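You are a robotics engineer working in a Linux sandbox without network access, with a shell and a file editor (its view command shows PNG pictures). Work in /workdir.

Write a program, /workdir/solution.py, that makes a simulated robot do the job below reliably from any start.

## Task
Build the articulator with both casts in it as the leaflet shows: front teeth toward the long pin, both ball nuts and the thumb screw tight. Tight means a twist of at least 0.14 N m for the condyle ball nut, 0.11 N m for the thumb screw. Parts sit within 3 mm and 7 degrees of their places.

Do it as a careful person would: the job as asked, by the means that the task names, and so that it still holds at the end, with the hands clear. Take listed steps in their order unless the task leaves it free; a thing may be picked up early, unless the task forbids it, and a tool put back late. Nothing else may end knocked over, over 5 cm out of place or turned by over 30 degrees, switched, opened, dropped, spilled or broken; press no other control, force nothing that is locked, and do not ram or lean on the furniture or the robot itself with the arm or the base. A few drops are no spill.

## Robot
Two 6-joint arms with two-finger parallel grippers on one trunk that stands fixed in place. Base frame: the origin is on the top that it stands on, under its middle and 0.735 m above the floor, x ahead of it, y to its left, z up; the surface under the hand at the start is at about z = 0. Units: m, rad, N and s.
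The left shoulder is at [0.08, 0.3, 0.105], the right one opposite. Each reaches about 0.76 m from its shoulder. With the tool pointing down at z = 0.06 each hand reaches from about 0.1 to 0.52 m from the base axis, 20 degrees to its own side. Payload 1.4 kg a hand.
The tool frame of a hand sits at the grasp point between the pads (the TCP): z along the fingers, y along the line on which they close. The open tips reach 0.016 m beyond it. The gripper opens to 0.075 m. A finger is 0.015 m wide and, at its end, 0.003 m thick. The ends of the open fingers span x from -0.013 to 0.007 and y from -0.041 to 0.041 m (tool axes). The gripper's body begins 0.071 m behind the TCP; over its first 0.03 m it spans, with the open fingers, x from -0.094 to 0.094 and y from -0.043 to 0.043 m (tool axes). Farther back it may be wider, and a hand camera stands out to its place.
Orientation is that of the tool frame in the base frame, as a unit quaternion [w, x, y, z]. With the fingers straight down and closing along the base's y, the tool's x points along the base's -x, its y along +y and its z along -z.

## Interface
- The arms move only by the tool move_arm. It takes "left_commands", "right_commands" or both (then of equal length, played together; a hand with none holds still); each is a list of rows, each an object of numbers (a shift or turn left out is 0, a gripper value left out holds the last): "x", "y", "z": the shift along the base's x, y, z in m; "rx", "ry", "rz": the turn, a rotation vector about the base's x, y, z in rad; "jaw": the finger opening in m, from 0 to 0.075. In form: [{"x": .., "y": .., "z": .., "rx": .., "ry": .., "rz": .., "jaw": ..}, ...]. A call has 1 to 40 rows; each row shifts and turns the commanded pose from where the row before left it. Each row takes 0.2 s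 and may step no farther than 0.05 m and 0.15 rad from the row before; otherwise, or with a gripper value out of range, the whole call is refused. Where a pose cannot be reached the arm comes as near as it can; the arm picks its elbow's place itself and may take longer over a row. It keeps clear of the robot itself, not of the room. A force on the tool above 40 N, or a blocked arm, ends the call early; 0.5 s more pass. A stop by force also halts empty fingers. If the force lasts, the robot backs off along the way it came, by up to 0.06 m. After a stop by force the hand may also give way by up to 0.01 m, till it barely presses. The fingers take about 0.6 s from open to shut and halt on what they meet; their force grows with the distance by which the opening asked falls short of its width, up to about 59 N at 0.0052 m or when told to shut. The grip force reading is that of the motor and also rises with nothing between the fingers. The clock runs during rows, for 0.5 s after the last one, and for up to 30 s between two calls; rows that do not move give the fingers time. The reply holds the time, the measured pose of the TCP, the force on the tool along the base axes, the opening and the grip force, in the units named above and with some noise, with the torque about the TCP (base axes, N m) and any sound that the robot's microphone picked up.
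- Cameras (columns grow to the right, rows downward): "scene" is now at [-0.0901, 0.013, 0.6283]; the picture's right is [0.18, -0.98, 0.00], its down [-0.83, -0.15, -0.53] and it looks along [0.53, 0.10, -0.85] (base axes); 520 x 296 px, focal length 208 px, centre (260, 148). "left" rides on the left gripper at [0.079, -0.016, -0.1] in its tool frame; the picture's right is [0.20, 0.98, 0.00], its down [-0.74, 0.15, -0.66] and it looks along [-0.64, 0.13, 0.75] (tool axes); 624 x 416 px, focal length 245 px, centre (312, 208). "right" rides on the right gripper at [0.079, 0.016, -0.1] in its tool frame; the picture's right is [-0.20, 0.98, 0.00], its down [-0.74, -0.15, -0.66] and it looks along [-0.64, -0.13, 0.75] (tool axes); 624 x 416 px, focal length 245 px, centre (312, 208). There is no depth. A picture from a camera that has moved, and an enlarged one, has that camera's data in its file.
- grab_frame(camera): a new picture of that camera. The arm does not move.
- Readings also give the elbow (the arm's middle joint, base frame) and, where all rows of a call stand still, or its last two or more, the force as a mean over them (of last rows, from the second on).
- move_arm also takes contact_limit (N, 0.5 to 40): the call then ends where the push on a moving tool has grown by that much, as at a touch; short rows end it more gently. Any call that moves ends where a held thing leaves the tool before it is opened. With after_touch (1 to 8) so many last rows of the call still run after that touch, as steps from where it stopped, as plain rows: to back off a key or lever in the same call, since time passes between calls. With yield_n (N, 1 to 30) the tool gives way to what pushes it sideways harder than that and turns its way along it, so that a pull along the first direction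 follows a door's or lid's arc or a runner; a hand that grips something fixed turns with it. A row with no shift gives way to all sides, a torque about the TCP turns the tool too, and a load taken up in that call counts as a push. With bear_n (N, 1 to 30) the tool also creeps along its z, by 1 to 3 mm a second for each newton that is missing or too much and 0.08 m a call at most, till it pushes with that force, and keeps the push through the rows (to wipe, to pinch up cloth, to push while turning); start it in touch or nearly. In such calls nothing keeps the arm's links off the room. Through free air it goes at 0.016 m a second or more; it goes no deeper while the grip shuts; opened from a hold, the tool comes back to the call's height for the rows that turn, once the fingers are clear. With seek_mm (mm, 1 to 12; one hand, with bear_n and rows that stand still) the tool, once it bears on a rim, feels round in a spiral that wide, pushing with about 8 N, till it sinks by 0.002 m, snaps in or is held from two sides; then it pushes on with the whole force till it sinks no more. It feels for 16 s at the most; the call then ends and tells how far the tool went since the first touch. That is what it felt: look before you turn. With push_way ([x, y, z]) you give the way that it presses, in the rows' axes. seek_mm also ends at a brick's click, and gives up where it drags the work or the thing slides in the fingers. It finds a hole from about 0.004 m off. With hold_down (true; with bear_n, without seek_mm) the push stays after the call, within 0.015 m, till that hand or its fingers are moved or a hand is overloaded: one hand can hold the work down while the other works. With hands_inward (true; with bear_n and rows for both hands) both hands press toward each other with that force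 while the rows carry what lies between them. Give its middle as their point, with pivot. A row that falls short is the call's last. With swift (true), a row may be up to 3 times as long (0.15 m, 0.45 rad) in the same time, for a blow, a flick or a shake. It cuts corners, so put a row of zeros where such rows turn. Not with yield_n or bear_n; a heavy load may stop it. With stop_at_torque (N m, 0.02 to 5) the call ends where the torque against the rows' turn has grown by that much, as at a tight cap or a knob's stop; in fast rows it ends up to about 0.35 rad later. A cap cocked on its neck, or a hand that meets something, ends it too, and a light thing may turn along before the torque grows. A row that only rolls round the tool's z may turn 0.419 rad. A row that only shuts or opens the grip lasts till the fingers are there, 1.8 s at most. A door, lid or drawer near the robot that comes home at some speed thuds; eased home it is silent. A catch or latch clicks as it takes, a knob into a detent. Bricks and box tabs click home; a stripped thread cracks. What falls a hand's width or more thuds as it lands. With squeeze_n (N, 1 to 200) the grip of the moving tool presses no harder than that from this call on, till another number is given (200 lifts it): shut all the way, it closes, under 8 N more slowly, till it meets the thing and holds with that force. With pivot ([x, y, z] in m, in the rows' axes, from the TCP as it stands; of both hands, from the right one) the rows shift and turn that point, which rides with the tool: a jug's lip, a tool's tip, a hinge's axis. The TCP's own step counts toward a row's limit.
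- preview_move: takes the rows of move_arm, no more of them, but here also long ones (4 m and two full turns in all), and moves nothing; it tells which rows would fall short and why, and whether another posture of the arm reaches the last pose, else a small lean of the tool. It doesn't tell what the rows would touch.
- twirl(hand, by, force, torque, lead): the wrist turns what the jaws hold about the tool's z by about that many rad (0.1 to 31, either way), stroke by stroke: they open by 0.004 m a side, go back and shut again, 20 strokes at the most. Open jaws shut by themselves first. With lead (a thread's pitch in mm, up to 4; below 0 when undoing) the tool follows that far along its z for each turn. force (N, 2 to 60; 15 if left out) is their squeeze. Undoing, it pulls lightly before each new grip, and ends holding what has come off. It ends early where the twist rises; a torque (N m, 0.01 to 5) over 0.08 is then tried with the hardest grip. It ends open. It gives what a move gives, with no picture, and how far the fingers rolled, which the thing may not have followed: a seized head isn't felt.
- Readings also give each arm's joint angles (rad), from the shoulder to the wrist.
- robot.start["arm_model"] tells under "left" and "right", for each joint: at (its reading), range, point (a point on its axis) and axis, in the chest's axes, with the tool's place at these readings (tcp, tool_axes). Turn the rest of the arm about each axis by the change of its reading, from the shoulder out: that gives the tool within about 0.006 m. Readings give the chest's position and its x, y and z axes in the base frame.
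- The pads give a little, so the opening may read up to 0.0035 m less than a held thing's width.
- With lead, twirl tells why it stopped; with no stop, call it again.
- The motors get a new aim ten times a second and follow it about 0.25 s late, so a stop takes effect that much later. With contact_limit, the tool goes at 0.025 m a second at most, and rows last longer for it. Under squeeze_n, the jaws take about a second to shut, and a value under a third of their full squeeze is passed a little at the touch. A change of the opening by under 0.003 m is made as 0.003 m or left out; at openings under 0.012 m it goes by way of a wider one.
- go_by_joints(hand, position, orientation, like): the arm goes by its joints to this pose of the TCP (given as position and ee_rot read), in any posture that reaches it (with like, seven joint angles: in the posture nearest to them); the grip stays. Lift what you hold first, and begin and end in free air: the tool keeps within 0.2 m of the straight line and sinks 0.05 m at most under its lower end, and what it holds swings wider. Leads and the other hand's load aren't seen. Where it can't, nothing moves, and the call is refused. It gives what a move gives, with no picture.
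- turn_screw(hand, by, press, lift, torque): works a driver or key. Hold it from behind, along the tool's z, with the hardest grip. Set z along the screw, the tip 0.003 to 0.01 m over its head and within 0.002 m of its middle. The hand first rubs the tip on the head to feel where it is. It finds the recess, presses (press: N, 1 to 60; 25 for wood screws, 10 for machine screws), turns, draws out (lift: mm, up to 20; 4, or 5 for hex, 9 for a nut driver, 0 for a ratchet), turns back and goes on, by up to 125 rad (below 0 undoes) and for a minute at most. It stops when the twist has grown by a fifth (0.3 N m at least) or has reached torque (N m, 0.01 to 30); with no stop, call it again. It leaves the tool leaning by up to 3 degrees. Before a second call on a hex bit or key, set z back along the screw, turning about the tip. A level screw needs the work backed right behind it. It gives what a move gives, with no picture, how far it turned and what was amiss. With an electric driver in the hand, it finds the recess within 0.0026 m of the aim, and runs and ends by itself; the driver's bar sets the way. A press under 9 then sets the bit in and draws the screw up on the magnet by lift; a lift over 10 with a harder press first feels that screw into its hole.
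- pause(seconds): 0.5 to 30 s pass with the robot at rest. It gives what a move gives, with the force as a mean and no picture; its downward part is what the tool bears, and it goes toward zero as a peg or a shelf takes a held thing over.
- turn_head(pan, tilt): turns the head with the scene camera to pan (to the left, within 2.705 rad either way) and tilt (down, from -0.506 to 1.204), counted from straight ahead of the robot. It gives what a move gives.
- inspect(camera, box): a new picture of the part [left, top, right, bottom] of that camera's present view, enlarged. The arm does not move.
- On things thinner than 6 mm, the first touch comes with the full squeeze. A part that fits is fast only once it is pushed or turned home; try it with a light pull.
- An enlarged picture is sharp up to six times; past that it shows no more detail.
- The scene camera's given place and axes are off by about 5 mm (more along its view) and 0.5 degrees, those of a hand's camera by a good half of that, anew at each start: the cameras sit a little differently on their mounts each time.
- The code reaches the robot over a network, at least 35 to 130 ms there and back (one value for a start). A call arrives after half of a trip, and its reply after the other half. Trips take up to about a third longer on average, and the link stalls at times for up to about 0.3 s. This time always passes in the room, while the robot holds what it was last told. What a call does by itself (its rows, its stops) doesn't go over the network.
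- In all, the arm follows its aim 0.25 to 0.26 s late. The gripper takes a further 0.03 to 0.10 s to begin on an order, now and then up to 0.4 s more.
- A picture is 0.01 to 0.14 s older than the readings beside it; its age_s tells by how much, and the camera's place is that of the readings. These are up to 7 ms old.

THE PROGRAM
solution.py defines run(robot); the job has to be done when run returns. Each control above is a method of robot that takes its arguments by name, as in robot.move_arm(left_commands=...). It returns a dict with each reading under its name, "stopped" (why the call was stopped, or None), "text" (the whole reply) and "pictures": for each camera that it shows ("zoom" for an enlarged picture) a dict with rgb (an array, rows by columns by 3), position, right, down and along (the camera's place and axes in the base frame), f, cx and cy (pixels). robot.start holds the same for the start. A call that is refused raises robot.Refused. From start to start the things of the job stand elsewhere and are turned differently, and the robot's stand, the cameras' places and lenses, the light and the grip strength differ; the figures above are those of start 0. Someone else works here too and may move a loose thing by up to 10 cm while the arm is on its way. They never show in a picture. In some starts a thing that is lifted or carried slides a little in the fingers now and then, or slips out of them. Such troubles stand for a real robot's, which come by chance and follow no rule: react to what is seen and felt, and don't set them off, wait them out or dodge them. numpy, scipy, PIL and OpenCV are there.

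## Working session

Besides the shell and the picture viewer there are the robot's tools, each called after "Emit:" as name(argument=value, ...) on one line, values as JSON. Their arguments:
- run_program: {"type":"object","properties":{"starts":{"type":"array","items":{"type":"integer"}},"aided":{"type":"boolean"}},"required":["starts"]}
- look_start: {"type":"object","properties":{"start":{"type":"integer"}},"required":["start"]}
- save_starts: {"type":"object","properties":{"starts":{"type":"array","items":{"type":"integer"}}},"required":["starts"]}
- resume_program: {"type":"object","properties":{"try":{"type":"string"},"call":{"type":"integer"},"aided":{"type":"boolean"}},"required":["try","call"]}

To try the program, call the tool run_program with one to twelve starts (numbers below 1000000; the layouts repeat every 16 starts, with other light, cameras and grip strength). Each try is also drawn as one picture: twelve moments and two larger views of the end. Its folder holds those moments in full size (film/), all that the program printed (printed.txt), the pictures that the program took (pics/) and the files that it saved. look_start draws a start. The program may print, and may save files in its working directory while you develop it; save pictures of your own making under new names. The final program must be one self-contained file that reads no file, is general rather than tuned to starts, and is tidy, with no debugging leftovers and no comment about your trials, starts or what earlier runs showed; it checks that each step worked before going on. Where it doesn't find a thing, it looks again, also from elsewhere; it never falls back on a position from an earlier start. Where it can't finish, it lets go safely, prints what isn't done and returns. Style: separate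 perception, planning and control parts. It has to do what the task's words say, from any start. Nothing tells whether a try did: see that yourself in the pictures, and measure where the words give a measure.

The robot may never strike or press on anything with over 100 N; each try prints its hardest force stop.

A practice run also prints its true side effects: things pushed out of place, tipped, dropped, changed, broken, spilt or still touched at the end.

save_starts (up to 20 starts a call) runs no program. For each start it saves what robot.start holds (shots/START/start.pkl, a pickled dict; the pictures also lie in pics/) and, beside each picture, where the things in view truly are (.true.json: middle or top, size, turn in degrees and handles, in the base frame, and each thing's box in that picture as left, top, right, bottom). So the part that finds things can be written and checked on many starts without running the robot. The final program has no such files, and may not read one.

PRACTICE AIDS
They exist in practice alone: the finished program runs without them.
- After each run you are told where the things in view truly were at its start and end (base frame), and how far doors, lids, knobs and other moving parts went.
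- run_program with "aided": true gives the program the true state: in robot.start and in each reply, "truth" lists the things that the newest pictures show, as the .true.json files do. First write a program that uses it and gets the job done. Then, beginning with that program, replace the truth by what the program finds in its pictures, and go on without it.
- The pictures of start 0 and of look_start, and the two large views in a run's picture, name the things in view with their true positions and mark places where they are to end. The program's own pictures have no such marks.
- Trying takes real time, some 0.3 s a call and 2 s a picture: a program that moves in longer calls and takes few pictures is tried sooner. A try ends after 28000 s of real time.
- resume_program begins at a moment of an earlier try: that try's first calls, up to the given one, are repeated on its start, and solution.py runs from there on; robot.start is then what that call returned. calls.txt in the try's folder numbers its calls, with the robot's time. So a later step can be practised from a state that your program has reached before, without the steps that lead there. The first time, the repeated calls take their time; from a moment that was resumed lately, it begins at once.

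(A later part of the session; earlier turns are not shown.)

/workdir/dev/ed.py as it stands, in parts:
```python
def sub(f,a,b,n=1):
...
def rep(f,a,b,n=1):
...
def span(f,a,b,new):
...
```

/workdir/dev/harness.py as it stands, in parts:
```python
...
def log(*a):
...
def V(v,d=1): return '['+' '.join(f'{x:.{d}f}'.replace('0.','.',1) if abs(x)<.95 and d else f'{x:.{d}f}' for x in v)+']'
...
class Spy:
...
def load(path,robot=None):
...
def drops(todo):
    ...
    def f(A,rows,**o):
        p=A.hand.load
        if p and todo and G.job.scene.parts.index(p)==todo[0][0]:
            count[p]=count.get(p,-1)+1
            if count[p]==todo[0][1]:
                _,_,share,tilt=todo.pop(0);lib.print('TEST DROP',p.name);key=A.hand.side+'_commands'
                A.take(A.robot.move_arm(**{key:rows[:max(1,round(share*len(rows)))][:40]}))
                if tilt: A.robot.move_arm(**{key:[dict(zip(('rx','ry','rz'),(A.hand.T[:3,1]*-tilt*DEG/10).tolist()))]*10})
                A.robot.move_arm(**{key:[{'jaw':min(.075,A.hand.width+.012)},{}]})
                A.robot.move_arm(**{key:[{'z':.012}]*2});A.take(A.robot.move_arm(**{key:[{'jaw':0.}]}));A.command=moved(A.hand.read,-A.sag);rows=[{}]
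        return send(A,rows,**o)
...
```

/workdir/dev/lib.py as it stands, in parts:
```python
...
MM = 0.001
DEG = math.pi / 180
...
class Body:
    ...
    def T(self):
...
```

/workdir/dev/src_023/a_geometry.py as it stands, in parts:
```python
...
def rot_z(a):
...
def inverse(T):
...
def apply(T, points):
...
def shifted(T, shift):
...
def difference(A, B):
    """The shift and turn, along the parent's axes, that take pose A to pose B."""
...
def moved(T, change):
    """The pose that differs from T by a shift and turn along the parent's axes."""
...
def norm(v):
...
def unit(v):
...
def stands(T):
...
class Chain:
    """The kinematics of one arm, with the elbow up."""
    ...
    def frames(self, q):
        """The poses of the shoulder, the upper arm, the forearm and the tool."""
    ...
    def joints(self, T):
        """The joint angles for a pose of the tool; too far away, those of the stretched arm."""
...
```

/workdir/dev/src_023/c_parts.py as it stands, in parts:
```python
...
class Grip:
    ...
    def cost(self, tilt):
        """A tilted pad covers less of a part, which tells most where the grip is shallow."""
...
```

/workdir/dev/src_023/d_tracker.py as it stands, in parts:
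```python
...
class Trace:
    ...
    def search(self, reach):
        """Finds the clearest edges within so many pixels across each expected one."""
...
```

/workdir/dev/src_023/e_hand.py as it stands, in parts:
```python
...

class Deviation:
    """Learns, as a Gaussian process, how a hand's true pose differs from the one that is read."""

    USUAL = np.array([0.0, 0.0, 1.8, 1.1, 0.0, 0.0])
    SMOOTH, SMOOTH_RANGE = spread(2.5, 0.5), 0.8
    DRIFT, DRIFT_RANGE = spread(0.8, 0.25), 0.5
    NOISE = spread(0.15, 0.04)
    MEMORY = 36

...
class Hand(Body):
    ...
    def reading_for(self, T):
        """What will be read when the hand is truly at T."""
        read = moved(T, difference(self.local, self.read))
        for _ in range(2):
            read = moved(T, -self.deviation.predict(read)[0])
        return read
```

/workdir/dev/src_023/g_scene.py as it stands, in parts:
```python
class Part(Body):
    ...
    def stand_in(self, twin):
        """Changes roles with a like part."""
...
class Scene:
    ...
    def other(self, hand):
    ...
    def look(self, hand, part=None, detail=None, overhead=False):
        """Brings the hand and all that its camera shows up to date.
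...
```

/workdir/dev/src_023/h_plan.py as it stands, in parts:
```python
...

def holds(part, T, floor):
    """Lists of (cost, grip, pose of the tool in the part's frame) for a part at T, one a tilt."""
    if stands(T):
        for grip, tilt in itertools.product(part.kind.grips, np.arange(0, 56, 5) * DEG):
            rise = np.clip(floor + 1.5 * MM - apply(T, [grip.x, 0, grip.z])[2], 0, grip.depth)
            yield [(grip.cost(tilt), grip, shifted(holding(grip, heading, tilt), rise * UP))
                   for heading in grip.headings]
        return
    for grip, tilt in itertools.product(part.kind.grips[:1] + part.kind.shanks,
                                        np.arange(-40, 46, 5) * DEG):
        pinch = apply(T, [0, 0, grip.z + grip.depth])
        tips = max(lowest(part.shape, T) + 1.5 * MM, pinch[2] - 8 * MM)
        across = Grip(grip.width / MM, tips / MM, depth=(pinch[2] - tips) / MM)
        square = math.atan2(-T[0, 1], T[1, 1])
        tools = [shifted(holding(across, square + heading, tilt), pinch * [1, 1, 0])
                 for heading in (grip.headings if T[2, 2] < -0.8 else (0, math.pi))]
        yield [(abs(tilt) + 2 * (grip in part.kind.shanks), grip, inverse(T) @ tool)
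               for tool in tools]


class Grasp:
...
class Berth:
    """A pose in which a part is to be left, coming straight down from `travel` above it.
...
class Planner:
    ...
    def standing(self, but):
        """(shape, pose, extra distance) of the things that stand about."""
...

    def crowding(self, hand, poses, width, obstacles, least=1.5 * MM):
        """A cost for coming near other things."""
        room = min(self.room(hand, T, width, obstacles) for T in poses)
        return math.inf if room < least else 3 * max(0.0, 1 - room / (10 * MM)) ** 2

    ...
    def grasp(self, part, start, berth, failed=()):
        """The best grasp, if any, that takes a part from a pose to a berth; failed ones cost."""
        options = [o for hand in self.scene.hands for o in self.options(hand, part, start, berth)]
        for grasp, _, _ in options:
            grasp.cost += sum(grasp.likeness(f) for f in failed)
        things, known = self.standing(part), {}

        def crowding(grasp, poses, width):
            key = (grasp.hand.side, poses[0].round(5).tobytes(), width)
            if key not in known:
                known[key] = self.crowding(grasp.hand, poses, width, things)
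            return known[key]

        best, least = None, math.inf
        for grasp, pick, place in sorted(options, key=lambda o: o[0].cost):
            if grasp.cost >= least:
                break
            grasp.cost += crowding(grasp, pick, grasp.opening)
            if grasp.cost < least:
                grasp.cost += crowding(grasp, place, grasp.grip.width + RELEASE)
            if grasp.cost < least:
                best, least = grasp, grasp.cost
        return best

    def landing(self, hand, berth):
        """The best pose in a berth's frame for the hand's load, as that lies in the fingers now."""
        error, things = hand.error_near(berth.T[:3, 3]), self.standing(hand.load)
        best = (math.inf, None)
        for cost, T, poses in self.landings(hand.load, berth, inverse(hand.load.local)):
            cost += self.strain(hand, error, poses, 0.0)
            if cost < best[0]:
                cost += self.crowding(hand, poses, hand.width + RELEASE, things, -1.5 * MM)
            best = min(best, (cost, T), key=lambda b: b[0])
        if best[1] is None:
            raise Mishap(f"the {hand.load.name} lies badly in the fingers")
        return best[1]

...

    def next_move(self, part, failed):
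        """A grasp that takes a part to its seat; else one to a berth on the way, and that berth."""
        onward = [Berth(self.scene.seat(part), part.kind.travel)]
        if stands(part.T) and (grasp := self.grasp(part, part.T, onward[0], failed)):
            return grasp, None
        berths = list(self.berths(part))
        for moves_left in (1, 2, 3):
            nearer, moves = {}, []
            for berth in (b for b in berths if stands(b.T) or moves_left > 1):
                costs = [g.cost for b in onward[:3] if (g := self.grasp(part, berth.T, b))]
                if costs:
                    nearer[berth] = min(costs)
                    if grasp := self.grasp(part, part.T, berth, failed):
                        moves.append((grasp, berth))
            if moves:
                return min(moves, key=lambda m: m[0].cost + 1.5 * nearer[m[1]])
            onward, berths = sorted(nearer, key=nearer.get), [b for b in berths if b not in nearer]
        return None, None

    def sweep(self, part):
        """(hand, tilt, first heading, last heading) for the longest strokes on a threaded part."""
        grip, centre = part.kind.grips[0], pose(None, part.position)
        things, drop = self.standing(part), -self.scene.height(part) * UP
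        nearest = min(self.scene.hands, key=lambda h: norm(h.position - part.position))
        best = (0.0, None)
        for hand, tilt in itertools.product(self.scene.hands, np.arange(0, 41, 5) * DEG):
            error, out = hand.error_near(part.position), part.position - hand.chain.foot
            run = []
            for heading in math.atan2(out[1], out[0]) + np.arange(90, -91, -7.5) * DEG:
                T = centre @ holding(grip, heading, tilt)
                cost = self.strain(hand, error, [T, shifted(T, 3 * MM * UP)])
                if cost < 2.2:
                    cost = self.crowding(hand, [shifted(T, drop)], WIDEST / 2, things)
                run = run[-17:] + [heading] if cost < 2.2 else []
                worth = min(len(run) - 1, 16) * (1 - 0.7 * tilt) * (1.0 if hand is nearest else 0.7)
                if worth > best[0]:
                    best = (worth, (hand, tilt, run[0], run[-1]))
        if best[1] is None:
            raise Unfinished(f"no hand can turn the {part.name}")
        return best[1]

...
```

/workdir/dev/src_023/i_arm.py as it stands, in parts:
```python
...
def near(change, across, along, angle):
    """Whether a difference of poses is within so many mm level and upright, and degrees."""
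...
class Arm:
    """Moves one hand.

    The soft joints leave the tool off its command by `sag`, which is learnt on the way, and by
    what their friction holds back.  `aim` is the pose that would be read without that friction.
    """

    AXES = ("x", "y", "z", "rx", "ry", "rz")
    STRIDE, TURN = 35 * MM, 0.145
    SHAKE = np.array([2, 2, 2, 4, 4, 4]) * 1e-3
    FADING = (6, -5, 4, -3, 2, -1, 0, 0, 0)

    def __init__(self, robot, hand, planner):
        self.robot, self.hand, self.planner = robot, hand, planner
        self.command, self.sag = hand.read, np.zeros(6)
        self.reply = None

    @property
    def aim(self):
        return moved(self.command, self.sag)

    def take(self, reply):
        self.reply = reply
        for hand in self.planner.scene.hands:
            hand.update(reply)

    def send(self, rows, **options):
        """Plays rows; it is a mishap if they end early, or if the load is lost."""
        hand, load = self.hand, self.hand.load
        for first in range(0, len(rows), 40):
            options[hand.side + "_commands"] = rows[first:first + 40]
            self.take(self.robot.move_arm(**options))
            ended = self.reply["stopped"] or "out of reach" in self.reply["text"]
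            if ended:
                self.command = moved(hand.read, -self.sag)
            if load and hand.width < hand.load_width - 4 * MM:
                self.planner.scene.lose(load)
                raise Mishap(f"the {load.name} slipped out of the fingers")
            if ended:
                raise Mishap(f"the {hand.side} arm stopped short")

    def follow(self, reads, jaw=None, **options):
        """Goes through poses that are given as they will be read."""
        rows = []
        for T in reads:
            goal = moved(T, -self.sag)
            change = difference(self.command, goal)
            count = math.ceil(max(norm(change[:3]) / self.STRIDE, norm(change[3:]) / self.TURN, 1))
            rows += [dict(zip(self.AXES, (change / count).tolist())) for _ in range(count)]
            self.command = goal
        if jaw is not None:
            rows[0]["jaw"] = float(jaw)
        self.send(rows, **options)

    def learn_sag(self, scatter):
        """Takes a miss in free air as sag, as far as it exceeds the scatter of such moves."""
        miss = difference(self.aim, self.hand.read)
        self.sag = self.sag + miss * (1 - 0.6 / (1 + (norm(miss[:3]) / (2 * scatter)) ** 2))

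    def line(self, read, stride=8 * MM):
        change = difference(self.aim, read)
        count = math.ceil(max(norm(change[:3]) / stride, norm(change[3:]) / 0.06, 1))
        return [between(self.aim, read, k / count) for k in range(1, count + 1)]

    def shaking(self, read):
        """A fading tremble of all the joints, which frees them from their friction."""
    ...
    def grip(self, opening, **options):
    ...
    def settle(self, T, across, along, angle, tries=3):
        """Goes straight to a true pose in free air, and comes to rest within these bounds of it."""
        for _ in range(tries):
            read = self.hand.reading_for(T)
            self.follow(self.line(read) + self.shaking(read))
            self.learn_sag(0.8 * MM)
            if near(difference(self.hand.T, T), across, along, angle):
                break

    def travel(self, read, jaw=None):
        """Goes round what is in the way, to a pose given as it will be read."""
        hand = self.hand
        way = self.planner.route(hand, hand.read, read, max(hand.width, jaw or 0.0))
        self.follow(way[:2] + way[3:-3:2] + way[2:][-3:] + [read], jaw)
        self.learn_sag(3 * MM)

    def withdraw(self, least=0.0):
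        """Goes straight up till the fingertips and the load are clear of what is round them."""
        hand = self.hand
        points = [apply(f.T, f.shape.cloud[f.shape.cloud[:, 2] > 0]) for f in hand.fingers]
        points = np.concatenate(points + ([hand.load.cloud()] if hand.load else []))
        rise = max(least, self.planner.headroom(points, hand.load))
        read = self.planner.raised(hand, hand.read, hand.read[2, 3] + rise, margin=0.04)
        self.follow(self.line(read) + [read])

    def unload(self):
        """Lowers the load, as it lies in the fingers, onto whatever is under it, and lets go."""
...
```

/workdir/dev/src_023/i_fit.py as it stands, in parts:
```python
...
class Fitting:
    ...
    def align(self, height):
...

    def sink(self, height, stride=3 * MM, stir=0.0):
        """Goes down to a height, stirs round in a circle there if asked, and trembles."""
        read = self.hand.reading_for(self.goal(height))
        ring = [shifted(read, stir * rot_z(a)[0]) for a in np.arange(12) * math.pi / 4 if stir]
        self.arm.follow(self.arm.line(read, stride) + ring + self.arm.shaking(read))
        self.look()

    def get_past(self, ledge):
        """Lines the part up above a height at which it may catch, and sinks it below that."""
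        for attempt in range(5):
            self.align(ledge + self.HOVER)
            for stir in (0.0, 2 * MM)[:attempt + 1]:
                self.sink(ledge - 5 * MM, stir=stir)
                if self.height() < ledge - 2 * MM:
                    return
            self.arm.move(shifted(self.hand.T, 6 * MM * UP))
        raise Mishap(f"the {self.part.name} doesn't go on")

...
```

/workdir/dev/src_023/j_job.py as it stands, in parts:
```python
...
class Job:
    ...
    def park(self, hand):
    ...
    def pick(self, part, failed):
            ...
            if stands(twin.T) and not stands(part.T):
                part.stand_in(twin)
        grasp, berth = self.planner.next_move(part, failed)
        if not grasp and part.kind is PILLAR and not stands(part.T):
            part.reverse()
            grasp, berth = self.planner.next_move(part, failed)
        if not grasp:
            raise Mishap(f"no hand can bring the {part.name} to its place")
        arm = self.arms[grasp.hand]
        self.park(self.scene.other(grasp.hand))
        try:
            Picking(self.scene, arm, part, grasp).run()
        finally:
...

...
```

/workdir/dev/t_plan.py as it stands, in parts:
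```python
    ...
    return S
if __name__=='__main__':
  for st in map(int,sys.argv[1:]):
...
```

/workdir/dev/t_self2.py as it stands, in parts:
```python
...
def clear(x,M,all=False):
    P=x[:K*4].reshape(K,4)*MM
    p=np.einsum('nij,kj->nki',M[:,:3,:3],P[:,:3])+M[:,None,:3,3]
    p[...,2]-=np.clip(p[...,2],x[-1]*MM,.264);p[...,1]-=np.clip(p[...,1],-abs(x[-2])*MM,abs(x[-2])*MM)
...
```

```bash
cd /workdir/dev; export OMP_NUM_THREADS=1 OPENBLAS_NUM_THREADS=1; cat > t_self.py <<'E'
from harness import *
import re,collections
from scipy.optimize import minimize
np.set_printoptions(precision=3)
D=pickle.load(open('../runs/025_start1/self.pkl','rb'))
S=[];cnt=collections.Counter()
for side,foot,ofoot,oread,way,text in D:
    c=Chain(foot);m=re.search(r'\(row (\d+): ([^;]*); short by (\S+) m and (\S+) rad',text)
    if 'REFUSED' in text: continue
    k=int(m[1])-1 if m else len(way);cnt[m[2] if m else 'ok']+=1
    S+=[(c,T,0,'') for T in way[max(0,k-1):k]]
    if m and ('body' in m[2] or 'other' in m[2]): S.append((c,way[k],1,m[2][-9:]))
print(cnt)
M=np.diag([1,-1,1,1.])
TT=np.array([T if c.foot[1]>0 else M@T@M for c,T,_,_ in S]);y=np.array([s[2] for s in S]);C=Chain(np.abs(S[0][0].foot))
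Q=np.array([C.joints(T) for T in TT]);FR=np.array([C.frames(q) for q in Q]);UI=np.array([inverse(f[1]) for f in FR])
def dists(p):
    K=(len(p)-7)//4;B=p[:4*K].reshape(K,4);rc,top,ro,x0,rt,lo,xo=p[4*K:]
    P=np.einsum('nij,kj->nki',TT[:,:3,:3],B[:,:3])+TT[:,None,:3,3]
    L=np.einsum('nij,nkj->nki',UI[:,:3,:3],P)+UI[:,None,:3,3];L[...,2]-=np.clip(L[...,2],lo,.264)
    d1=np.linalg.norm(L,axis=2)
    A=P-C.foot;A[...,2]=np.maximum(0,A[...,2]-top);d2=np.linalg.norm(A,axis=2)-rc
    d3=np.hypot(P[...,0]-xo,P[...,1]+.3)-ro
    d4=np.hypot(P[...,0]-x0,P[...,1])-rt
    return np.stack([d1,d2,d3,d4],2)-B[None,:,3,None]
def loss(p,s):
    d=dists(p).reshape(len(y),-1);m=-s*np.log(np.exp(-np.clip(d,-.1,.2)/s).sum(1))
    return (np.logaddexp(0,(2*y-1)*m/s)*(1+3*y)).sum()*s*100
if __name__=='__main__':
  for K in (2,3):
    p=np.r_[np.array([[0.082,-0.018,-0.129,0.066],[-0.029,-0.005,-0.071,0.12],[-.044,0,-.2,.08]])[:K].ravel(),.01,0,.02,-.03,.03,.013,.11]
    for s in (.006,.003): p=minimize(loss,p,args=(s,),method='L-BFGS-B').x
    d=dists(p);m=d.min((1,2))
    print(K,p[:4*K].reshape(K,4),'rc,top,ro,x0,rt,lo,xo',p[4*K:])
    print(' bad',y.sum(),'missed>0',(m[y==1]>0).sum(),'missed>7mm',(m[y==1]>.007).sum(),'good refused',(m[y==0]<0).sum(),'of',(y==0).sum())
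    print(collections.Counter(np.unravel_index(d[i].argmin(),d[i].shape).__repr__().replace('np.int64','') for i in np.where(y==1)[0]))
  for i in np.where((y==1)&(m>.007))[0][:25]: print(S[i][3],f'{m[i]:.3f}',TT[i,:3,3],Q[i].round(2))
E
python3 t_self.py
```

```text
Counter({'ok': 3275, 'joint 4 at its end (1 is at the shoulder)': 185, "the arm would meet the robot's body": 121, 'the arm would meet the other arm': 19})
2 [[ 0.05  -0.017 -0.132  0.09 ]
 [-0.04  -0.003 -0.099  0.133]] rc,top,ro,x0,rt,lo,xo [-0.434 -0.015  0.018 -0.345  0.288  0.012  0.036]
 bad 140 missed>0 47 missed>7mm 22 good refused 178 of 3600
Counter({'((1), (0))': 45, '((1), (2))': 33, '((0), (0))': 25, '((1), (3))': 18, '((0), (3))': 14, '((0), (2))': 5})
3 [[ 0.059 -0.018 -0.131  0.083]
 [-0.037 -0.003 -0.092  0.131]
 [-0.072  0.057 -0.222  0.055]] rc,top,ro,x0,rt,lo,xo [-0.053 -0.015  0.035 -0.02  -0.02   0.005  0.014]
 bad 140 missed>0 48 missed>7mm 20 good refused 177 of 3600
Counter({'((1), (0))': 47, '((1), (2))': 26, '((0), (0))': 24, '((0), (3))': 12, '((2), (2))': 11, '((1), (3))': 10, '((0), (2))': 5, '((2), (3))': 5})
ot's body 0.015 [ 0.217 -0.166  0.025] [-1.42  0.82  1.14  1.05  0.77  1.38]
ot's body 0.027 [0.183 0.124 0.023] [-1.35 -0.34  2.59  0.79  0.25 -1.95]
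ot's body 0.015 [0.142 0.248 0.14 ] [-0.88 -0.74  2.22  1.48  0.   -0.75]
ot's body 0.009 [0.122 0.091 0.011] [-1.32 -0.09  2.36  0.93  0.3   1.75]
ot's body 0.018 [ 0.147 -0.158  0.035] [-1.65  0.59  1.65  0.71  0.57 -1.92]
ot's body 0.009 [0.149 0.245 0.116] [-0.92 -0.55  2.26  1.45  0.03 -0.84]
ot's body 0.016 [0.181 0.128 0.043] [-1.61 -0.33  2.65  0.78  0.58 -1.65]
ot's body 0.016 [ 0.173 -0.163  0.029] [-1.5   0.73  1.28  1.07  0.23 -1.86]
ot's body 0.019 [0.178 0.126 0.039] [-1.46 -0.39  2.6   0.83  0.36 -1.86]
ot's body 0.010 [0.128 0.157 0.011] [-1.42 -0.35  2.58  0.97  0.53  1.68]
ot's body 0.008 [0.21  0.21  0.032] [-0.82 -0.76  2.73  0.68  0.47  0.71]
ot's body 0.008 [0.205 0.467 0.075] [ 1.26 -0.73  2.68  0.52 -0.7  -0.68]
ot's body 0.009 [0.124 0.203 0.06 ] [-1.02 -0.01  2.24  1.3   0.01 -0.03]
ot's body 0.008 [0.127 0.436 0.022] [ 1.37 -0.4   2.56  0.98  0.03  1.36]
ot's body 0.011 [0.139 0.115 0.041] [-1.48 -0.86  2.82  0.46  0.5   0.5 ]
ot's body 0.011 [0.143 0.405 0.031] [ 1.31 -0.28  2.49  1.05 -0.12  0.82]
ot's body 0.016 [0.128 0.401 0.077] [ 1.36 -0.39  2.36  1.23 -0.19  0.32]
other arm 0.011 [ 0.239 -0.282  0.17 ] [-1.4   0.84  0.72  0.73  0.63  0.54]
ot's body 0.017 [ 0.156 -0.147  0.059] [-1.65  0.63  1.49  0.94  0.62 -1.72]
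ot's body 0.009 [0.131 0.124 0.026] [-1.4  -0.72  2.76  0.54  0.37  0.51]
```

```bash
cd /workdir/dev; cat src/i_screw.py; grep -n "sag\|\.command" src/*.py | grep -v "^src/i_arm"; cat t_lie.py | head -40; cat replay.py | head -40
```

```text
class Screwing:
    """Runs a threaded part down in strokes about its own axis, and tightens it."""

    PITCH = 1.0 * MM
    LIGHT, HARDEST = 14.0, 200.0
    NEARLY_DOWN = 1.3 * MM
    HIGHER = 1.0 * MM
    FRICTION = 0.09

    def __init__(self, scene, arm, part, tilt, first, last):
        self.scene, self.arm, self.hand, self.part = scene, arm, arm.hand, part
        self.grip, self.tilt = part.kind.grips[0], tilt
        self.headings = np.linspace(first, last, 1 + math.ceil((first - last) / 0.135))
        self.opening = self.grip.width + 11 * MM
        self.sags, self.level = None, scene.height(part)

    def goal(self, heading):
        height = self.scene.seat(self.part)[2, 3] + self.level + self.HIGHER
        centre = pose(None, np.r_[self.part.position[:2], height])
        return centre @ holding(self.grip, heading, self.tilt)

    def look(self):
        self.part.doubt(resting(0.2, 0.1, 1.0, 0.3))
        self.scene.base.loosen(0.7, 0.4)
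        for rider in self.scene.riders(self.scene.base):
            if rider.kind.on != "base":
                rider.loosen(0.25, 0.3)
        fit = self.scene.look(self.hand, self.part, overhead=True)
        if not fit.trusted or not self.scene.base.pose_known:
            self.scene.lose(self.scene.base)
            raise Mishap("the articulator is not where it was")
        self.level = self.scene.height(self.part)

    def arrive(self):
        goal = self.goal(self.headings[-1])
        read = self.hand.reading_for(goal)
        above = self.arm.planner.raised(self.hand, read, goal[2, 3] + 35 * MM)
        self.arm.travel(above, self.opening)
        self.look()
        self.arm.move(self.goal(self.headings[-1]))

    def rehearse(self):
        """With open fingers, learns how the hand lies and sags along the stroke."""
        arm, hand = self.arm, self.hand
        stops, sags = [len(self.headings) - 1, len(self.headings) // 2, 0], []
        for start, stop in zip(stops[:1] + stops, stops):
            way = self.headings[stop:start + 1][::-1]
            arm.follow([hand.reading_for(self.goal(h)) for h in way])
            self.look()
            arm.settle(self.goal(way[-1]), 0.8, 1.2, 0.7)
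            sags.append(arm.sag)
        self.sags = np.polyfit(self.headings[stops], np.array(sags), 2)

    def turn(self, headings, pitch, rest=0):
        """Goes through these headings, sinking by the pitch for each whole turn."""
        reads = []
        for heading in headings:
            goal = shifted(self.goal(heading), pitch * (heading - self.headings[0]) / math.tau * UP)
            reads.append(moved(self.hand.reading_for(goal),
                               self.arm.sag - np.polyval(self.sags, heading)))
        self.arm.follow(reads + reads[-1:] * rest)

    def take_hold(self, squeeze):
        """Shuts the fingers at the start of the stroke, after mending any drift of the hand."""
        arm, hand, goal = self.arm, self.hand, self.goal(self.headings[0])
        miss, sag = difference(hand.T, goal), arm.sag
        if not near(miss, 8, 10, 5):
            raise Mishap(f"the fingers got caught beside the {self.part.name}")
        if not near(miss, 2.0, 1.6, 1.5):
            arm.settle(goal, 1.0, 1.2, 0.8, tries=2)
            self.sags[-1] += arm.sag - sag
        arm.grip(0.0, squeeze_n=squeeze)
        if not self.grip.fits(hand.width):
            raise Mishap(f"the fingers missed the {self.part.name}")

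    def stroke(self):
        self.take_hold(self.LIGHT)
        self.turn(self.headings[1:], self.PITCH)
        self.back()

    def back(self):
        self.arm.send([{"jaw": self.opening}])
        self.level = max(0.0, self.level - self.PITCH * np.ptp(self.headings) / math.tau)
        self.turn(self.headings[-2::-1], 0.0)

    def run_down(self):
        advance, idle = self.PITCH * np.ptp(self.headings) / math.tau, 0
        while (before := self.level) > self.NEARLY_DOWN:
            strokes = min(4, math.ceil((before - self.NEARLY_DOWN) / advance))
            for _ in range(strokes):
                self.stroke()
            self.look()
            idle = idle + strokes if self.level > before - 0.4 * strokes * advance else 0
            if idle >= 8:
                return

    def tighten(self):
        """Turns step by step with the hardest grip, till the twist is well over what is asked.

        Where the pads slip before that, a twist that stayed over it for some steps will do.
        """
        least, ample = np.array([1.1, 1.5]) * self.part.kind.torque + self.FRICTION
        for _ in range(8):
            self.take_hold(self.HARDEST)
            heading, twists = self.headings[0], [0.0]
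            while heading > self.headings[-1] and twists[-1] < ample:
                stride = (5 if twists[-1] < self.FRICTION + 0.05 else 2) * DEG
                way = np.maximum(heading - stride * np.arange(1, 3), self.headings[-1])
                self.turn(way, self.PITCH, rest=2)
                heading = way[-1]
                twists.append(self.arm.reply[self.hand.side + "_ft_torque"][2])
            if twists[-1] >= ample or np.convolve(twists, np.ones(4) / 4).max() >= least:
                self.turn([heading + 2 * DEG], self.PITCH)
                return True
            self.back()
            self.look()
        return False

    def run(self):
        self.arrive()
        self.rehearse()
        self.run_down()
        tight = self.tighten()
        self.arm.grip(self.opening)
        self.arm.withdraw()
        self.look()
        if not tight or self.level > 2 * MM:
            raise Mishap(f"the {self.part.name} is not down and tight")
        self.part.tight = True
src/i_screw.py:17:        self.sags, self.level = None, scene.height(part)
src/i_screw.py:45:        """With open fingers, learns how the hand lies and sags along the stroke."""
src/i_screw.py:47:        stops, sags = [len(self.headings) - 1, len(self.headings) // 2, 0], []
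src/i_screw.py:53:            sags.append(arm.sag)
src/i_screw.py:54:        self.sags = np.polyfit(self.headings[stops], np.array(sags), 2)
src/i_screw.py:62:                               self.arm.sag - np.polyval(self.sags, heading)))
src/i_screw.py:68:        miss, sag = difference(hand.T, goal), arm.sag
src/i_screw.py:73:            self.sags[-1] += arm.sag - sag
from harness import *
run=sys.argv[1];rng=np.random.default_rng(int(run[-2:]))
L=[l.split() for l in open(f'/workdir/runs/{run}/log.txt') if 'checkpoint pick' in l]
for name in sys.argv[2:]:
    n=[int(l[0]) for l in L if l[-1]==name][0]
    J,_,(p,_)=load(f'/workdir/runs/{run}/ck/{n:04d}.pkl');P=J.planner;S=J.scene;p.home=upright(p.T);mid=p.middle*[1,1,0]+8*MM*UP;out=[]
    for a in np.arange(0,360,45)+rng.uniform(0,45):
        tip=rng.choice([t for t in p.kind.tips if t]or[0])
        for k in range(50):
            q=mid+rng.uniform(-1,1,3)*[1,1,0]*(.06+.002*k);q[2]=S.floor(q)
            p.local=p.kind.lying(tip,a*DEG,q+(0 if tip else p.shape.low[2])*UP)
            if (d:=min(gap(p.shape,p.T,s,T,.03) for s,T,_ in P.standing(p)))>1*MM: break
        t=time.time();r='';w=V(p.middle[:2]*1e3,0)
        for step_ in range(6):
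            g,b=P.next_move(p,[])
            if not g and p.kind is PILLAR: p.reverse();g,b=P.next_move(p,[])
            r+=f'NONE{w}gap{d*1e3:.0f}' if not g else g.hand.side[0]+('S' if b is None else 'U' if stands(b.T) else 'L')
            if not b: break
            p.local=b.T
        out.append(f'{tip/DEG:.0f}/{a:.0f}:{r} {time.time()-t:.0f}s')
    print(run[-2:],name,V(mid*1e3,0),*out,sep='; ',flush=True)
"""replay.py run first last : perception only, on the recorded pictures"""
from harness import *
from pics import pic,index
import re
run,first,last=sys.argv[1],int(sys.argv[2]),int(sys.argv[3])
os.makedirs(f'/tmp/rp/{run}',exist_ok=True);os.chdir(f'/tmp/rp/{run}');open('log.txt','w')
class R:
    def grab_frame(s,camera): G.n=s.n;return {'pictures':{camera:pic(run,s.n)}}
    def inspect(s,camera,box): s.n+=1;G.n=s.n;return {'pictures':{'zoom':pic(run,s.n)}}
r=R();install()
L=[l.split() for l in open(f'/workdir/runs/{run}/log.txt') if l[0].isdigit()]
cks=[int(l[0]) for l in L if 'checkpoint' in l];first=min(c for c in cks if c>=first)
ck=lambda n:load(f'/workdir/runs/{run}/ck/{n:04d}.pkl',r)
J=G.job=ck(first)[0];S=J.scene
for h in S.hands: h.camera.housing=h.links
t0=time.time();ev={}
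for l in L:
    n=int(l[0])
    if n<first or n>last: continue
    if 'checkpoint' in l:
        phase=l[4];k=0;log(*l[2:])
        if phase in('recover','end'): break
        old,_,a=ck(n);part=S.parts[old.scene.parts.index(a[0])]
        nxt=ck(min([c for c in cks if c>n]))[0]
        for h,o in zip(S.hands,nxt.scene.hands): h.set_reading(o.read) if near(difference(o.read,o.chain.forward(Job.PARK[o.side])),30,30,10) else 0
    elif n==first: continue
    elif l[2]=='m':
        h=S.hands[any(x.startswith('r=') for x in l[3:5])];h.width=float(l[l.index('w')+1])*MM
        for f in h.fingers: f.local=pose(None,[0,f.name*h.width/2,0])
        if phase=='pick' and l[3].startswith('squeeze'): S.take_up(h,part,min(part.kind.grips,key=lambda g:abs(g.width-h.width)))
        if phase=='place' and h.load and h.width>h.load_width+4*MM: h.load=None;S.add_to_base(part)
    elif l[2]=='look':
        h=S.hands[l[3]=='r'];v=int(l[4]);r.n=n-v+1
        if phase=='place' and h.load: s=.5 if k else 1.5;part.loosen(s,1.6*s);S.base.loosen(.5,.3)
        if phase=='tighten': part.doubt(resting(0.2, 0.1, 1.0, 0.3));S.base.loosen(.7,.4)
        k+=1;fit=S.look(h,part if v>1 else None,overhead=v>2);ev.setdefault(part.name,[]).append((fit.support(part)[0],fit.evidence(part)))
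        if phase!='pick' and not h.load: log('== after',part.name,V(rel(part)))
print(run,n,f'{(time.time()-t0)/G.looks:.1f}s/look')
for p in S.parts:
    if p.name in ev: print(f'{p.name:14}',V(rel(p)),'support/evidence min',V(np.min(ev[p.name],0),2),'mean',V(np.mean(ev[p.name],0),2))
```

```bash
cd /workdir/dev; export OMP_NUM_THREADS=1 OPENBLAS_NUM_THREADS=1; python3 - <<'E'
from harness import *
import glob
np.set_printoptions(precision=1)
for r in sorted(glob.glob('../runs/023_start*')):
    s=[]
    for f in sorted(glob.glob(r+'/ck/*.pkl')):
        J,n,_=load(f);s.append([A.sag*U for A in J.arms.values()])
    s=np.array(s);print(r[-2:],np.abs(np.diff(s,axis=0)).max((0,1)),np.abs(s).max((0,1)))
E
```

```text
63 [1.7 1.7 8.2 1.  1.2 0.5] [3.9 2.4 9.6 1.1 1.1 0.4]
64 [ 7.6  5.5 12.6  2.1  2.8  0.3] [5.  5.9 6.7 1.3 2.5 0.8]
65 [35.7 14.1 40.5 36.2 18.9 21. ] [40.3 12.9 63.  33.4 15.6 20.7]
66 [2.4 2.7 8.9 1.  1.5 0.5] [2.9 3.8 7.6 1.1 1.5 0.8]
67 [7.2 3.4 8.  4.6 2.2 2.8] [7.5 6.3 8.6 5.3 2.3 2.1]
68 [1.5 1.4 2.7 0.5 0.5 0.3] [1.5 2.9 3.7 0.3 0.4 0.3]
69 [ 5.5  3.1 10.9  1.1  1.9  0.5] [ 3.3  3.4 11.4  1.1  1.3  0.7]
70 [6.9 4.8 9.4 1.3 2.3 0.4] [10.8  5.  14.   1.3  2.3  0.8]
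71 [3.2 2.9 8.9 1.  1.4 0.3] [7.  4.2 9.3 1.1 1.4 0.3]
72 [ 8.1  4.2 12.4  1.5  2.7  0.3] [6.8 7.1 7.3 1.4 2.3 0.4]
73 [ 6.6  5.8 10.3  1.6  2.6  0.4] [ 7.3  4.7 10.4  1.8  2.6  0.5]
74 [7.7 2.4 9.  0.9 2.5 0.2] [6.9 2.6 6.9 0.9 2.4 0.3]
```

```bash
cd /workdir/dev; export OMP_NUM_THREADS=1 OPENBLAS_NUM_THREADS=1; python3 - <<'E'
from harness import *
import glob
np.set_printoptions(precision=1)
for r in sorted(glob.glob('../runs/023_start*')):
    if r[-2:] in('65','67'): continue
    tags={int(l.split()[0]):' '.join(l.split()[4:]) for l in open(r+'/log.txt') if '== checkpoint' in l}
    last=None;out=[]
    for f in sorted(glob.glob(r+'/ck/*.pkl')):
        J,n,_=load(f);s=np.array([A.sag*U for A in J.arms.values()])
        if last and np.abs(s-last[1])[:,:3].max()>4: out.append(f'{last[0]} {tags[last[0]]} {V((s-last[1]).sum(0)[:3],0)}')
        last=(n,s)
    print(r[-2:],'; '.join(out))
E
```

```text
63 177 place cross bar [0 1 -4]; 202 pick ball nut [1 -1 4]; 849 pick wax bite [1 -2 4]; 1049 place upper arm [-2 -1 -8]; 1079 pick incisal pin [1 -1 10]; 1196 tighten thumb screw [-1 -0 -5]
64 186 place cross bar [-0 1 -5]; 826 pick wax bite [2 -1 4]; 963 pick upper arm [1 1 5]; 983 place upper arm [-8 5 -13]; 1019 pick incisal pin [6 -5 12]; 1119 tighten thumb screw [0 1 6]
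66 881 place upper arm [-2 -2 -9]; 908 pick incisal pin [2 3 8]
68 
69 921 place upper cast [-3 -3 -7]; 989 pick upper plate [1 4 -1]; 1057 pick upper arm [1 1 6]; 1080 place upper arm [-6 3 -11]; 1104 pick incisal pin [4 -1 5]
70 937 place upper arm [-7 5 -9]; 976 pick incisal pin [7 -4 9]
71 229 tighten ball nut [0 -0 4]; 794 place upper cast [0 1 -4]; 934 place upper cast [-1 -1 -6]; 954 pick upper plate [1 3 6]; 1020 place upper arm [-2 -1 -8]; 1047 pick incisal pin [2 3 9]
72 859 place upper arm [-8 4 -12]; 883 pick incisal pin [7 -4 11]
73 1037 place upper arm [-7 4 -9]; 1060 pick incisal pin [7 -6 10]
74 869 place upper arm [-8 2 -7]; 901 pick incisal pin [7 -2 9]
```

```bash
cd /workdir/dev; awk '$1>=978 && $1<=1023' ../runs/023_start64/log.txt | grep -E " m |seat|grasp" | cut -d' ' -f1,3- | sed 's/  */ /g' | cut -c1-130
```

```text
980 m squeeze=40.0 l=2 [.9 .1 -.4 .2 .1 .2] F [-2 5 0] T 0.02 w 51.1 35 
981 m l=5 [-5.1 7.8 -16.3 2.4 1.5 -.3] F [-1 4 -2] T 0.05 w 51.1 35 
984 m l=21 [-5.5 1.9 -9.8 1.5 2.0 -.0] F [1 -2 -1] T 0.04 w 51.1 35 
987 look l 3 0.94 [.8 .0 -.1] load 0.95/616 mv 0.1,0.5 seat [-4.8 .7 13.1 1.0 1.8 -.1] 
988 m l=10 [-1.8 1.6 -2.8 .4 .6 -.1] F [0 0 -2] T -0.03 w 51.1 36 
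989 m l=10 [-1.7 1.7 -2.3 .3 .4 .2] F [0 -0 -2] T -0.02 w 51.1 35 
990 m l=10 [.1 .2 -.0 .1 .2 -.1] F [0 -0 -2] T 0.03 w 51.1 34 
993 look l 3 0.94 [.6 1.0 -.2] load 0.93/617 mv 0.0,0.1 seat [.6 1.4 12.4 .1 .2 .2] 
994 m l=10 [-.5 .8 .1 -.0 .1 .1] F [0 -0 -2] T 0.0 w 51.1 34 
995 m l=10 [-.6 .3 -.2 -.1 .0 -.1] F [-0 0 -1] T -0.02 w 51.1 35 
996 m l=10 [1.1 -.8 .3 .2 -.0 -.1] F [2 -1 -1] T 0.01 w 51.1 35 
999 look l 3 0.94 [.0 .2 .0] load 0.94/617 mv 0.0,0.1 seat [1.1 -.6 12.8 .3 .0 -.1] 
1000 m l=10 [-.8 .3 -.0 -.2 .0 -.1] F [0 0 -1] T 0.01 w 51.1 35 
1001 m l=10 [.7 1.0 .8 .2 -.1 -.2] F [1 -1 -1] T 0.02 w 51.1 35 
1002 m l=10 [-.2 -.1 -.2 .1 .2 .1] F [-1 0 -3] T 0.0 w 51.1 35 
1005 look l 3 0.94 [.0 .2 .0] load 0.94/618 mv 0.0,0.1 seat [-.1 -.2 12.1 .0 .3 .2] 
1006 m l=12 [-.1 -.1 .3 -.0 -.0 .1] F [1 -0 -1] T 0.0 w 51.1 34 
1009 look l 3 0.95 [-.0 .2 -.2] load 0.94/612 mv 0.0,0.0 seat [-.2 -.2 5.1 -.0 .1 .1] 
1010 m l=12 [.4 -.2 2.5 -.3 -.2 -.0] F [-2 1 -2] T -0.01 w 51.1 34 
1013 look l 3 0.95 [.0 -.0 .1] load 0.94/612 mv 0.1,0.1 seat [.3 -.3 .2 -.2 -.1 .1] 
1014 m l=1 [-.2 -.5 1.3 -.1 -.1 -.1] F [-1 2 -6] T -0.01 w 51.1 34 
1015 m l=2 [4.5 -3.7 4.6 -1.1 -1.4 -.0] F [-1 1 -2] T 0.0 w 62.2 0 
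1016 m l=4 [8.3 -5.4 8.7 -1.8 -2.4 .1] F [-1 0 -3] T 0.01 w 62.2 0 
1019 grasp right tilt 35 heading -6 width 15/29 1s
1020 m l=28 [7.6 -5.2 12.2 -.8 -2.5 .4] F [-1 -3 -3] T 0.01 w 62.2 0 
1021 m r=12 [.3 .1 2.4 .1 .1 -.2] F [1 -0 1] T 0.04 w 28.9 0 
```

```bash
cd /workdir/dev; cat ed.py; python3 - <<'E'
from ed import *
# ---- arm
span('i_arm','    AXES = (','    def take(self','''    STRIDE, TURN = 35 * MM, 0.145
    SHAKE = np.array([2, 2, 2, 4, 4, 4]) * 1e-3
    FADING = (6, -5, 4, -3, 2, -1, 0, 0, 0)
    LEEWAY = np.r_[np.full(3, 10 * MM), np.full(3, 4 * DEG)]

    def __init__(self, robot, hand, planner):
        self.robot, self.hand, self.planner = robot, hand, planner
        self.aim, self.reply = hand.read, None
        self.sag = self.free_sag = np.zeros(6)

''')
rep('i_arm',"self.command = moved(hand.read, -self.sag)","self.aim = hand.read")
rep('i_arm','''            goal = moved(T, -self.sag)
            change = difference(self.command, goal)
''','''            change = difference(self.aim, T)
''')
rep('i_arm','''            rows += [dict(zip(self.AXES, (change / count).tolist())) for _ in range(count)]
            self.command = goal
''','''            rows += [row_of(change / count) for _ in range(count)]
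            self.aim = T
''')
span('i_arm','    def learn_sag','    def line(','''    def learn_sag(self, free):
        """Takes a miss as sag, as far as it exceeds the scatter of such moves.

        Near the work something may be in the way, so there it stays near the sag in free air.
        """
        miss, scatter = difference(self.aim, self.hand.read), (3 if free else 0.8) * MM
        sag = self.sag + miss * (1 - 0.6 / (1 + (norm(miss[:3]) / (2 * scatter)) ** 2))
        if free:
            self.free_sag = sag
        sag = np.clip(sag, self.free_sag - self.LEEWAY, self.free_sag + self.LEEWAY)
        self.aim, self.sag = moved(self.aim, sag - self.sag), sag

''')
rep('i_arm',"self.learn_sag(0.8 * MM)","self.learn_sag(free=False)")
rep('i_arm',"self.learn_sag(3 * MM)","self.learn_sag(free=True)")
rep('i_arm','''margin=0.04)
        self.follow(self.line(read) + [read])
''','''margin=0.04)
        self.follow(self.line(read) + [read])
        self.learn_sag(free=True)
''')
rep('e_hand','''class Deviation:''','''def row_of(change):
    """The row of a move that makes this difference of poses."""
    return dict(zip(("x", "y", "z", "rx", "ry", "rz"), change.tolist()))


class Deviation:''')
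# ---- stir
span('i_fit','    def sink(','    def get_past','''    def sink(self, height, stride=3 * MM, stir=0.0):
        """Goes down to a height and trembles; if asked, first feels round in so wide a spiral."""
        goal = self.goal(height)
        read = self.hand.reading_for(goal)
        astray = np.clip((self.hand.T - goal)[:3, 3] * [1, 1, 0], -stir, stir)
        spiral = [shifted(read, stir * (1 - k / 24) * rot_z(k * math.pi / 4)[0] - astray)
                  for k in range(24) if stir]
        self.arm.follow(self.arm.line(read, stride) + spiral + self.arm.shaking(read))
        self.look()

''')
rep('i_fit','''        for attempt in range(5):
            self.align(ledge + self.HOVER)
            for stir in (0.0, 2 * MM)[:attempt + 1]:''','''        for attempt in range(5):
            self.align(ledge + self.HOVER)
            for stir in (0.0, 2.2 * MM)[:attempt + 1]:''')
E
sed -i 's/A.command=moved(A.hand.read,-A.sag)/A.aim=A.hand.read/' harness.py; sed -n 12,40p src/i_arm.py
```

```text
def sub(f,a,b,n=1):
    f='/workdir/dev/'+f if not f.startswith('/') else f
    s=open(f).read();assert a in s,(f,a);open(f,'w').write(s.replace(a,b,n))
def cut(f,a,b,new):
    """replace from the start of a up to (not including) b; b None = end"""
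    f='/workdir/dev/'+f if not f.startswith('/') else f
    s=open(f).read();i=s.index(a);j=len(s) if b is None else s.index(b,i+1);open(f,'w').write(s[:i]+new+s[j:])
def rep(f,a,b,n=1):
    p='/workdir/dev/src/'+f+'.py';s=open(p).read();assert s.count(a)==n,(f,a,s.count(a));open(p,'w').write(s.replace(a,b))
def span(f,a,b,new):
    p='/workdir/dev/src/'+f+'.py';s=open(p).read();i=s.index(a);j=s.index(b,i);open(p,'w').write(s[:i]+new+s[j:])

class Arm:
    """Moves one hand.

    The soft joints leave the tool off its command by `sag`, which is learnt on the way, and by
    what their friction holds back.  `aim` is the pose that would be read without that friction.
    """

    STRIDE, TURN = 35 * MM, 0.145
    SHAKE = np.array([2, 2, 2, 4, 4, 4]) * 1e-3
    FADING = (6, -5, 4, -3, 2, -1, 0, 0, 0)
    LEEWAY = np.r_[np.full(3, 10 * MM), np.full(3, 4 * DEG)]

    def __init__(self, robot, hand, planner):
        self.robot, self.hand, self.planner = robot, hand, planner
        self.aim, self.reply = hand.read, None
        self.sag = self.free_sag = np.zeros(6)

    def take(self, reply):
        self.reply = reply
        for hand in self.planner.scene.hands:
            hand.update(reply)

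    def send(self, rows, **options):
        """Plays rows; it is a mishap if they end early, or if the load is lost."""
        hand, load = self.hand, self.hand.load
        for first in range(0, len(rows), 40):
            options[hand.side + "_commands"] = rows[first:first + 40]
            self.take(self.robot.move_arm(**options))
```

```bash
cd /workdir/dev; python3 - <<'E'
from ed import *
rep('i_arm','''        self.follow(self.line(read) + [read])
        self.learn_sag(free=True)
''','''        for _ in range(2):
            self.follow(self.line(read) + [read])
            if near(difference(read, hand.read), 7, 7, 2.5):
                break
            self.learn_sag(free=True)
''')
# ---- planner
rep('h_plan','''    def crowding(self, hand, poses, width, obstacles, least=1.5 * MM):''','''    def is_barred(self, hand, T):
        """Asks the robot whether it would be in its own way with the tool at or just short of T."""
        read = shifted(hand.reading_for(T), 5 * MM * unit(hand.chain.foot - T[:3, 3]))
        rows = {hand.side + "_commands": [row_of(difference(hand.read, read))]}
        return "no clear posture" in self.scene.robot.preview_move(**rows)["text"]

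    def crowding(self, hand, poses, width, obstacles, least=1.5 * MM):''')
span('h_plan','        things, known = self.standing(part), {}','    def landing(self','''        things, crowdings, barred = self.standing(part), {}, {}

        def crowding(hand, poses, width):
            key = (hand, poses[0].round(5).tobytes(), width)
            if key not in crowdings:
                crowdings[key] = self.crowding(hand, poses, width, things)
            return crowdings[key]

        def is_barred(hand, T):
            key = (hand, T.round(5).tobytes())
            if key not in barred:
                barred[key] = self.is_barred(hand, T)
            return barred[key]

        best, least = None, math.inf
        for grasp, pick, place in sorted(options, key=lambda o: o[0].cost):
            if grasp.cost >= least:
                break
            grasp.cost += crowding(grasp.hand, pick, grasp.opening)
            if grasp.cost < least:
                grasp.cost += crowding(grasp.hand, place, grasp.grip.width + RELEASE)
            if grasp.cost < least and not any(is_barred(grasp.hand, T) for T in pick + place):
                best, least = grasp, grasp.cost
        return best

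''')
E
python3 - <<'E'
import pickle,re,collections
D=pickle.load(open('/workdir/runs/025_start1/self.pkl','rb'))
c=collections.Counter(re.sub(r'-?[0-9.]+','N',d[-1].split('rad',1)[-1]) for d in D if 'short' in d[-1])
for k,v in c.most_common(): print(v,k)
E
```

```text
164 ; another posture of the arm reaches the last pose)
144 ; no clear posture reaches the last pose from here; it does with the tool turned by [N, N, N] rad about the base axes)
17 ; no clear posture reaches the last pose from here)
```

```bash
cd /workdir/dev; python3 - <<'E'
from ed import *
span('h_plan','    def next_move(','    def sweep(','''    def next_move(self, part, failed):
        """A grasp that takes a part to its seat; else one to a berth on the way, and that berth.

        A part that has toppled is stood up at a berth first, where that can be done.
        """
        seat = Berth(self.scene.seat(part), part.kind.travel)
        direct = self.grasp(part, part.T, seat, failed)
        if direct and stands(part.T):
            return direct, None
        onward, berths = [], list(self.berths(part))
        for moves_left in (1, 2, 3):
            nearer, moves = {}, []
            for berth in (b for b in berths if stands(b.T) or moves_left > 1):
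                costs = [g.cost for b in onward[:3] + [seat] if (g := self.grasp(part, berth.T, b))]
                if costs:
                    nearer[berth] = min(costs)
                    if grasp := self.grasp(part, part.T, berth, failed):
                        moves.append((grasp, berth))
            if moves:
                return min(moves, key=lambda m: m[0].cost + 1.5 * nearer[m[1]])
            if direct:
                break
            onward, berths = sorted(nearer, key=nearer.get), [b for b in berths if b not in nearer]
        return direct, None

''')
span('h_plan','def holds(part','    for grip, tilt in itertools.product(part.kind.grips[:1]','''def holds(part, T, floor):
    """Lists of (cost, grip, pose of the tool in the part's frame) for a part at T, one a tilt."""
    return (upright_holds if stands(T) or part.kind.turns else lying_holds)(part, T, floor)


def upright_holds(part, T, floor):
    """The part's own grips, taken less deep where an open finger would meet the top."""
    for grip, tilt in itertools.product(part.kind.grips, np.arange(0, 56, 5) * DEG):
        group = []
        for hold in (holding(grip, heading, tilt) for heading in grip.headings):
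            slant = abs((T @ hold)[2, 1]) * (grip.width + RELEASE) / 2
            lack = floor + 1.5 * MM - (apply(T @ hold, FINGERTIP)[:, 2].min() - slant)
            if lack < grip.depth + 1.5 * MM:
                group.append((grip.cost(tilt), grip, shifted(hold, np.clip(lack, 0, grip.depth) * UP)))
        yield group


def lying_holds(part, T, floor):
    """Grips across a round part that lies or stands on its head, the fingers closing level."""
''')
rep('j_job','''                part.stand_in(twin)
        grasp, berth''','''                part.stand_in(twin)
        for hand in self.arms:
            self.park(hand)
        grasp, berth''')
rep('j_job','''        arm = self.arms[grasp.hand]
        self.park(self.scene.other(grasp.hand))
''','''        arm = self.arms[grasp.hand]
''')
E
sed -n 26,66p src/h_plan.py
```

```text
def holding(grip, heading, tilt):
    """The pose of the tool, in a part's frame, for a grip."""
    R = tool_axes(heading, tilt)
    height = grip.z - (FINGERTIP @ R[2]).min()
    reach = (grip.z + grip.depth - height) / R[2, 2]
    return pose(R, np.r_[[grip.x, 0] - reach * R[:2, 2], height])


def holds(part, T, floor):
    """Lists of (cost, grip, pose of the tool in the part's frame) for a part at T, one a tilt."""
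    return (upright_holds if stands(T) or part.kind.turns else lying_holds)(part, T, floor)


def upright_holds(part, T, floor):
    """The part's own grips, taken less deep where an open finger would meet the top."""
    for grip, tilt in itertools.product(part.kind.grips, np.arange(0, 56, 5) * DEG):
        group = []
        for hold in (holding(grip, heading, tilt) for heading in grip.headings):
            slant = abs((T @ hold)[2, 1]) * (grip.width + RELEASE) / 2
            lack = floor + 1.5 * MM - (apply(T @ hold, FINGERTIP)[:, 2].min() - slant)
            if lack < grip.depth + 1.5 * MM:
                group.append((grip.cost(tilt), grip, shifted(hold, np.clip(lack, 0, grip.depth) * UP)))
        yield group


def lying_holds(part, T, floor):
    """Grips across a round part that lies or stands on its head, the fingers closing level."""
    for grip, tilt in itertools.product(part.kind.grips[:1] + part.kind.shanks,
                                        np.arange(-40, 46, 5) * DEG):
        pinch = apply(T, [0, 0, grip.z + grip.depth])
        tips = max(lowest(part.shape, T) + 1.5 * MM, pinch[2] - 8 * MM)
        across = Grip(grip.width / MM, tips / MM, depth=(pinch[2] - tips) / MM)
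        square = math.atan2(-T[0, 1], T[1, 1])
        tools = [shifted(holding(across, square + heading, tilt), pinch * [1, 1, 0])
                 for heading in (grip.headings if T[2, 2] < -0.8 else (0, math.pi))]
        yield [(abs(tilt) + 2 * (grip in part.kind.shanks), grip, inverse(T) @ tool)
               for tool in tools]
```

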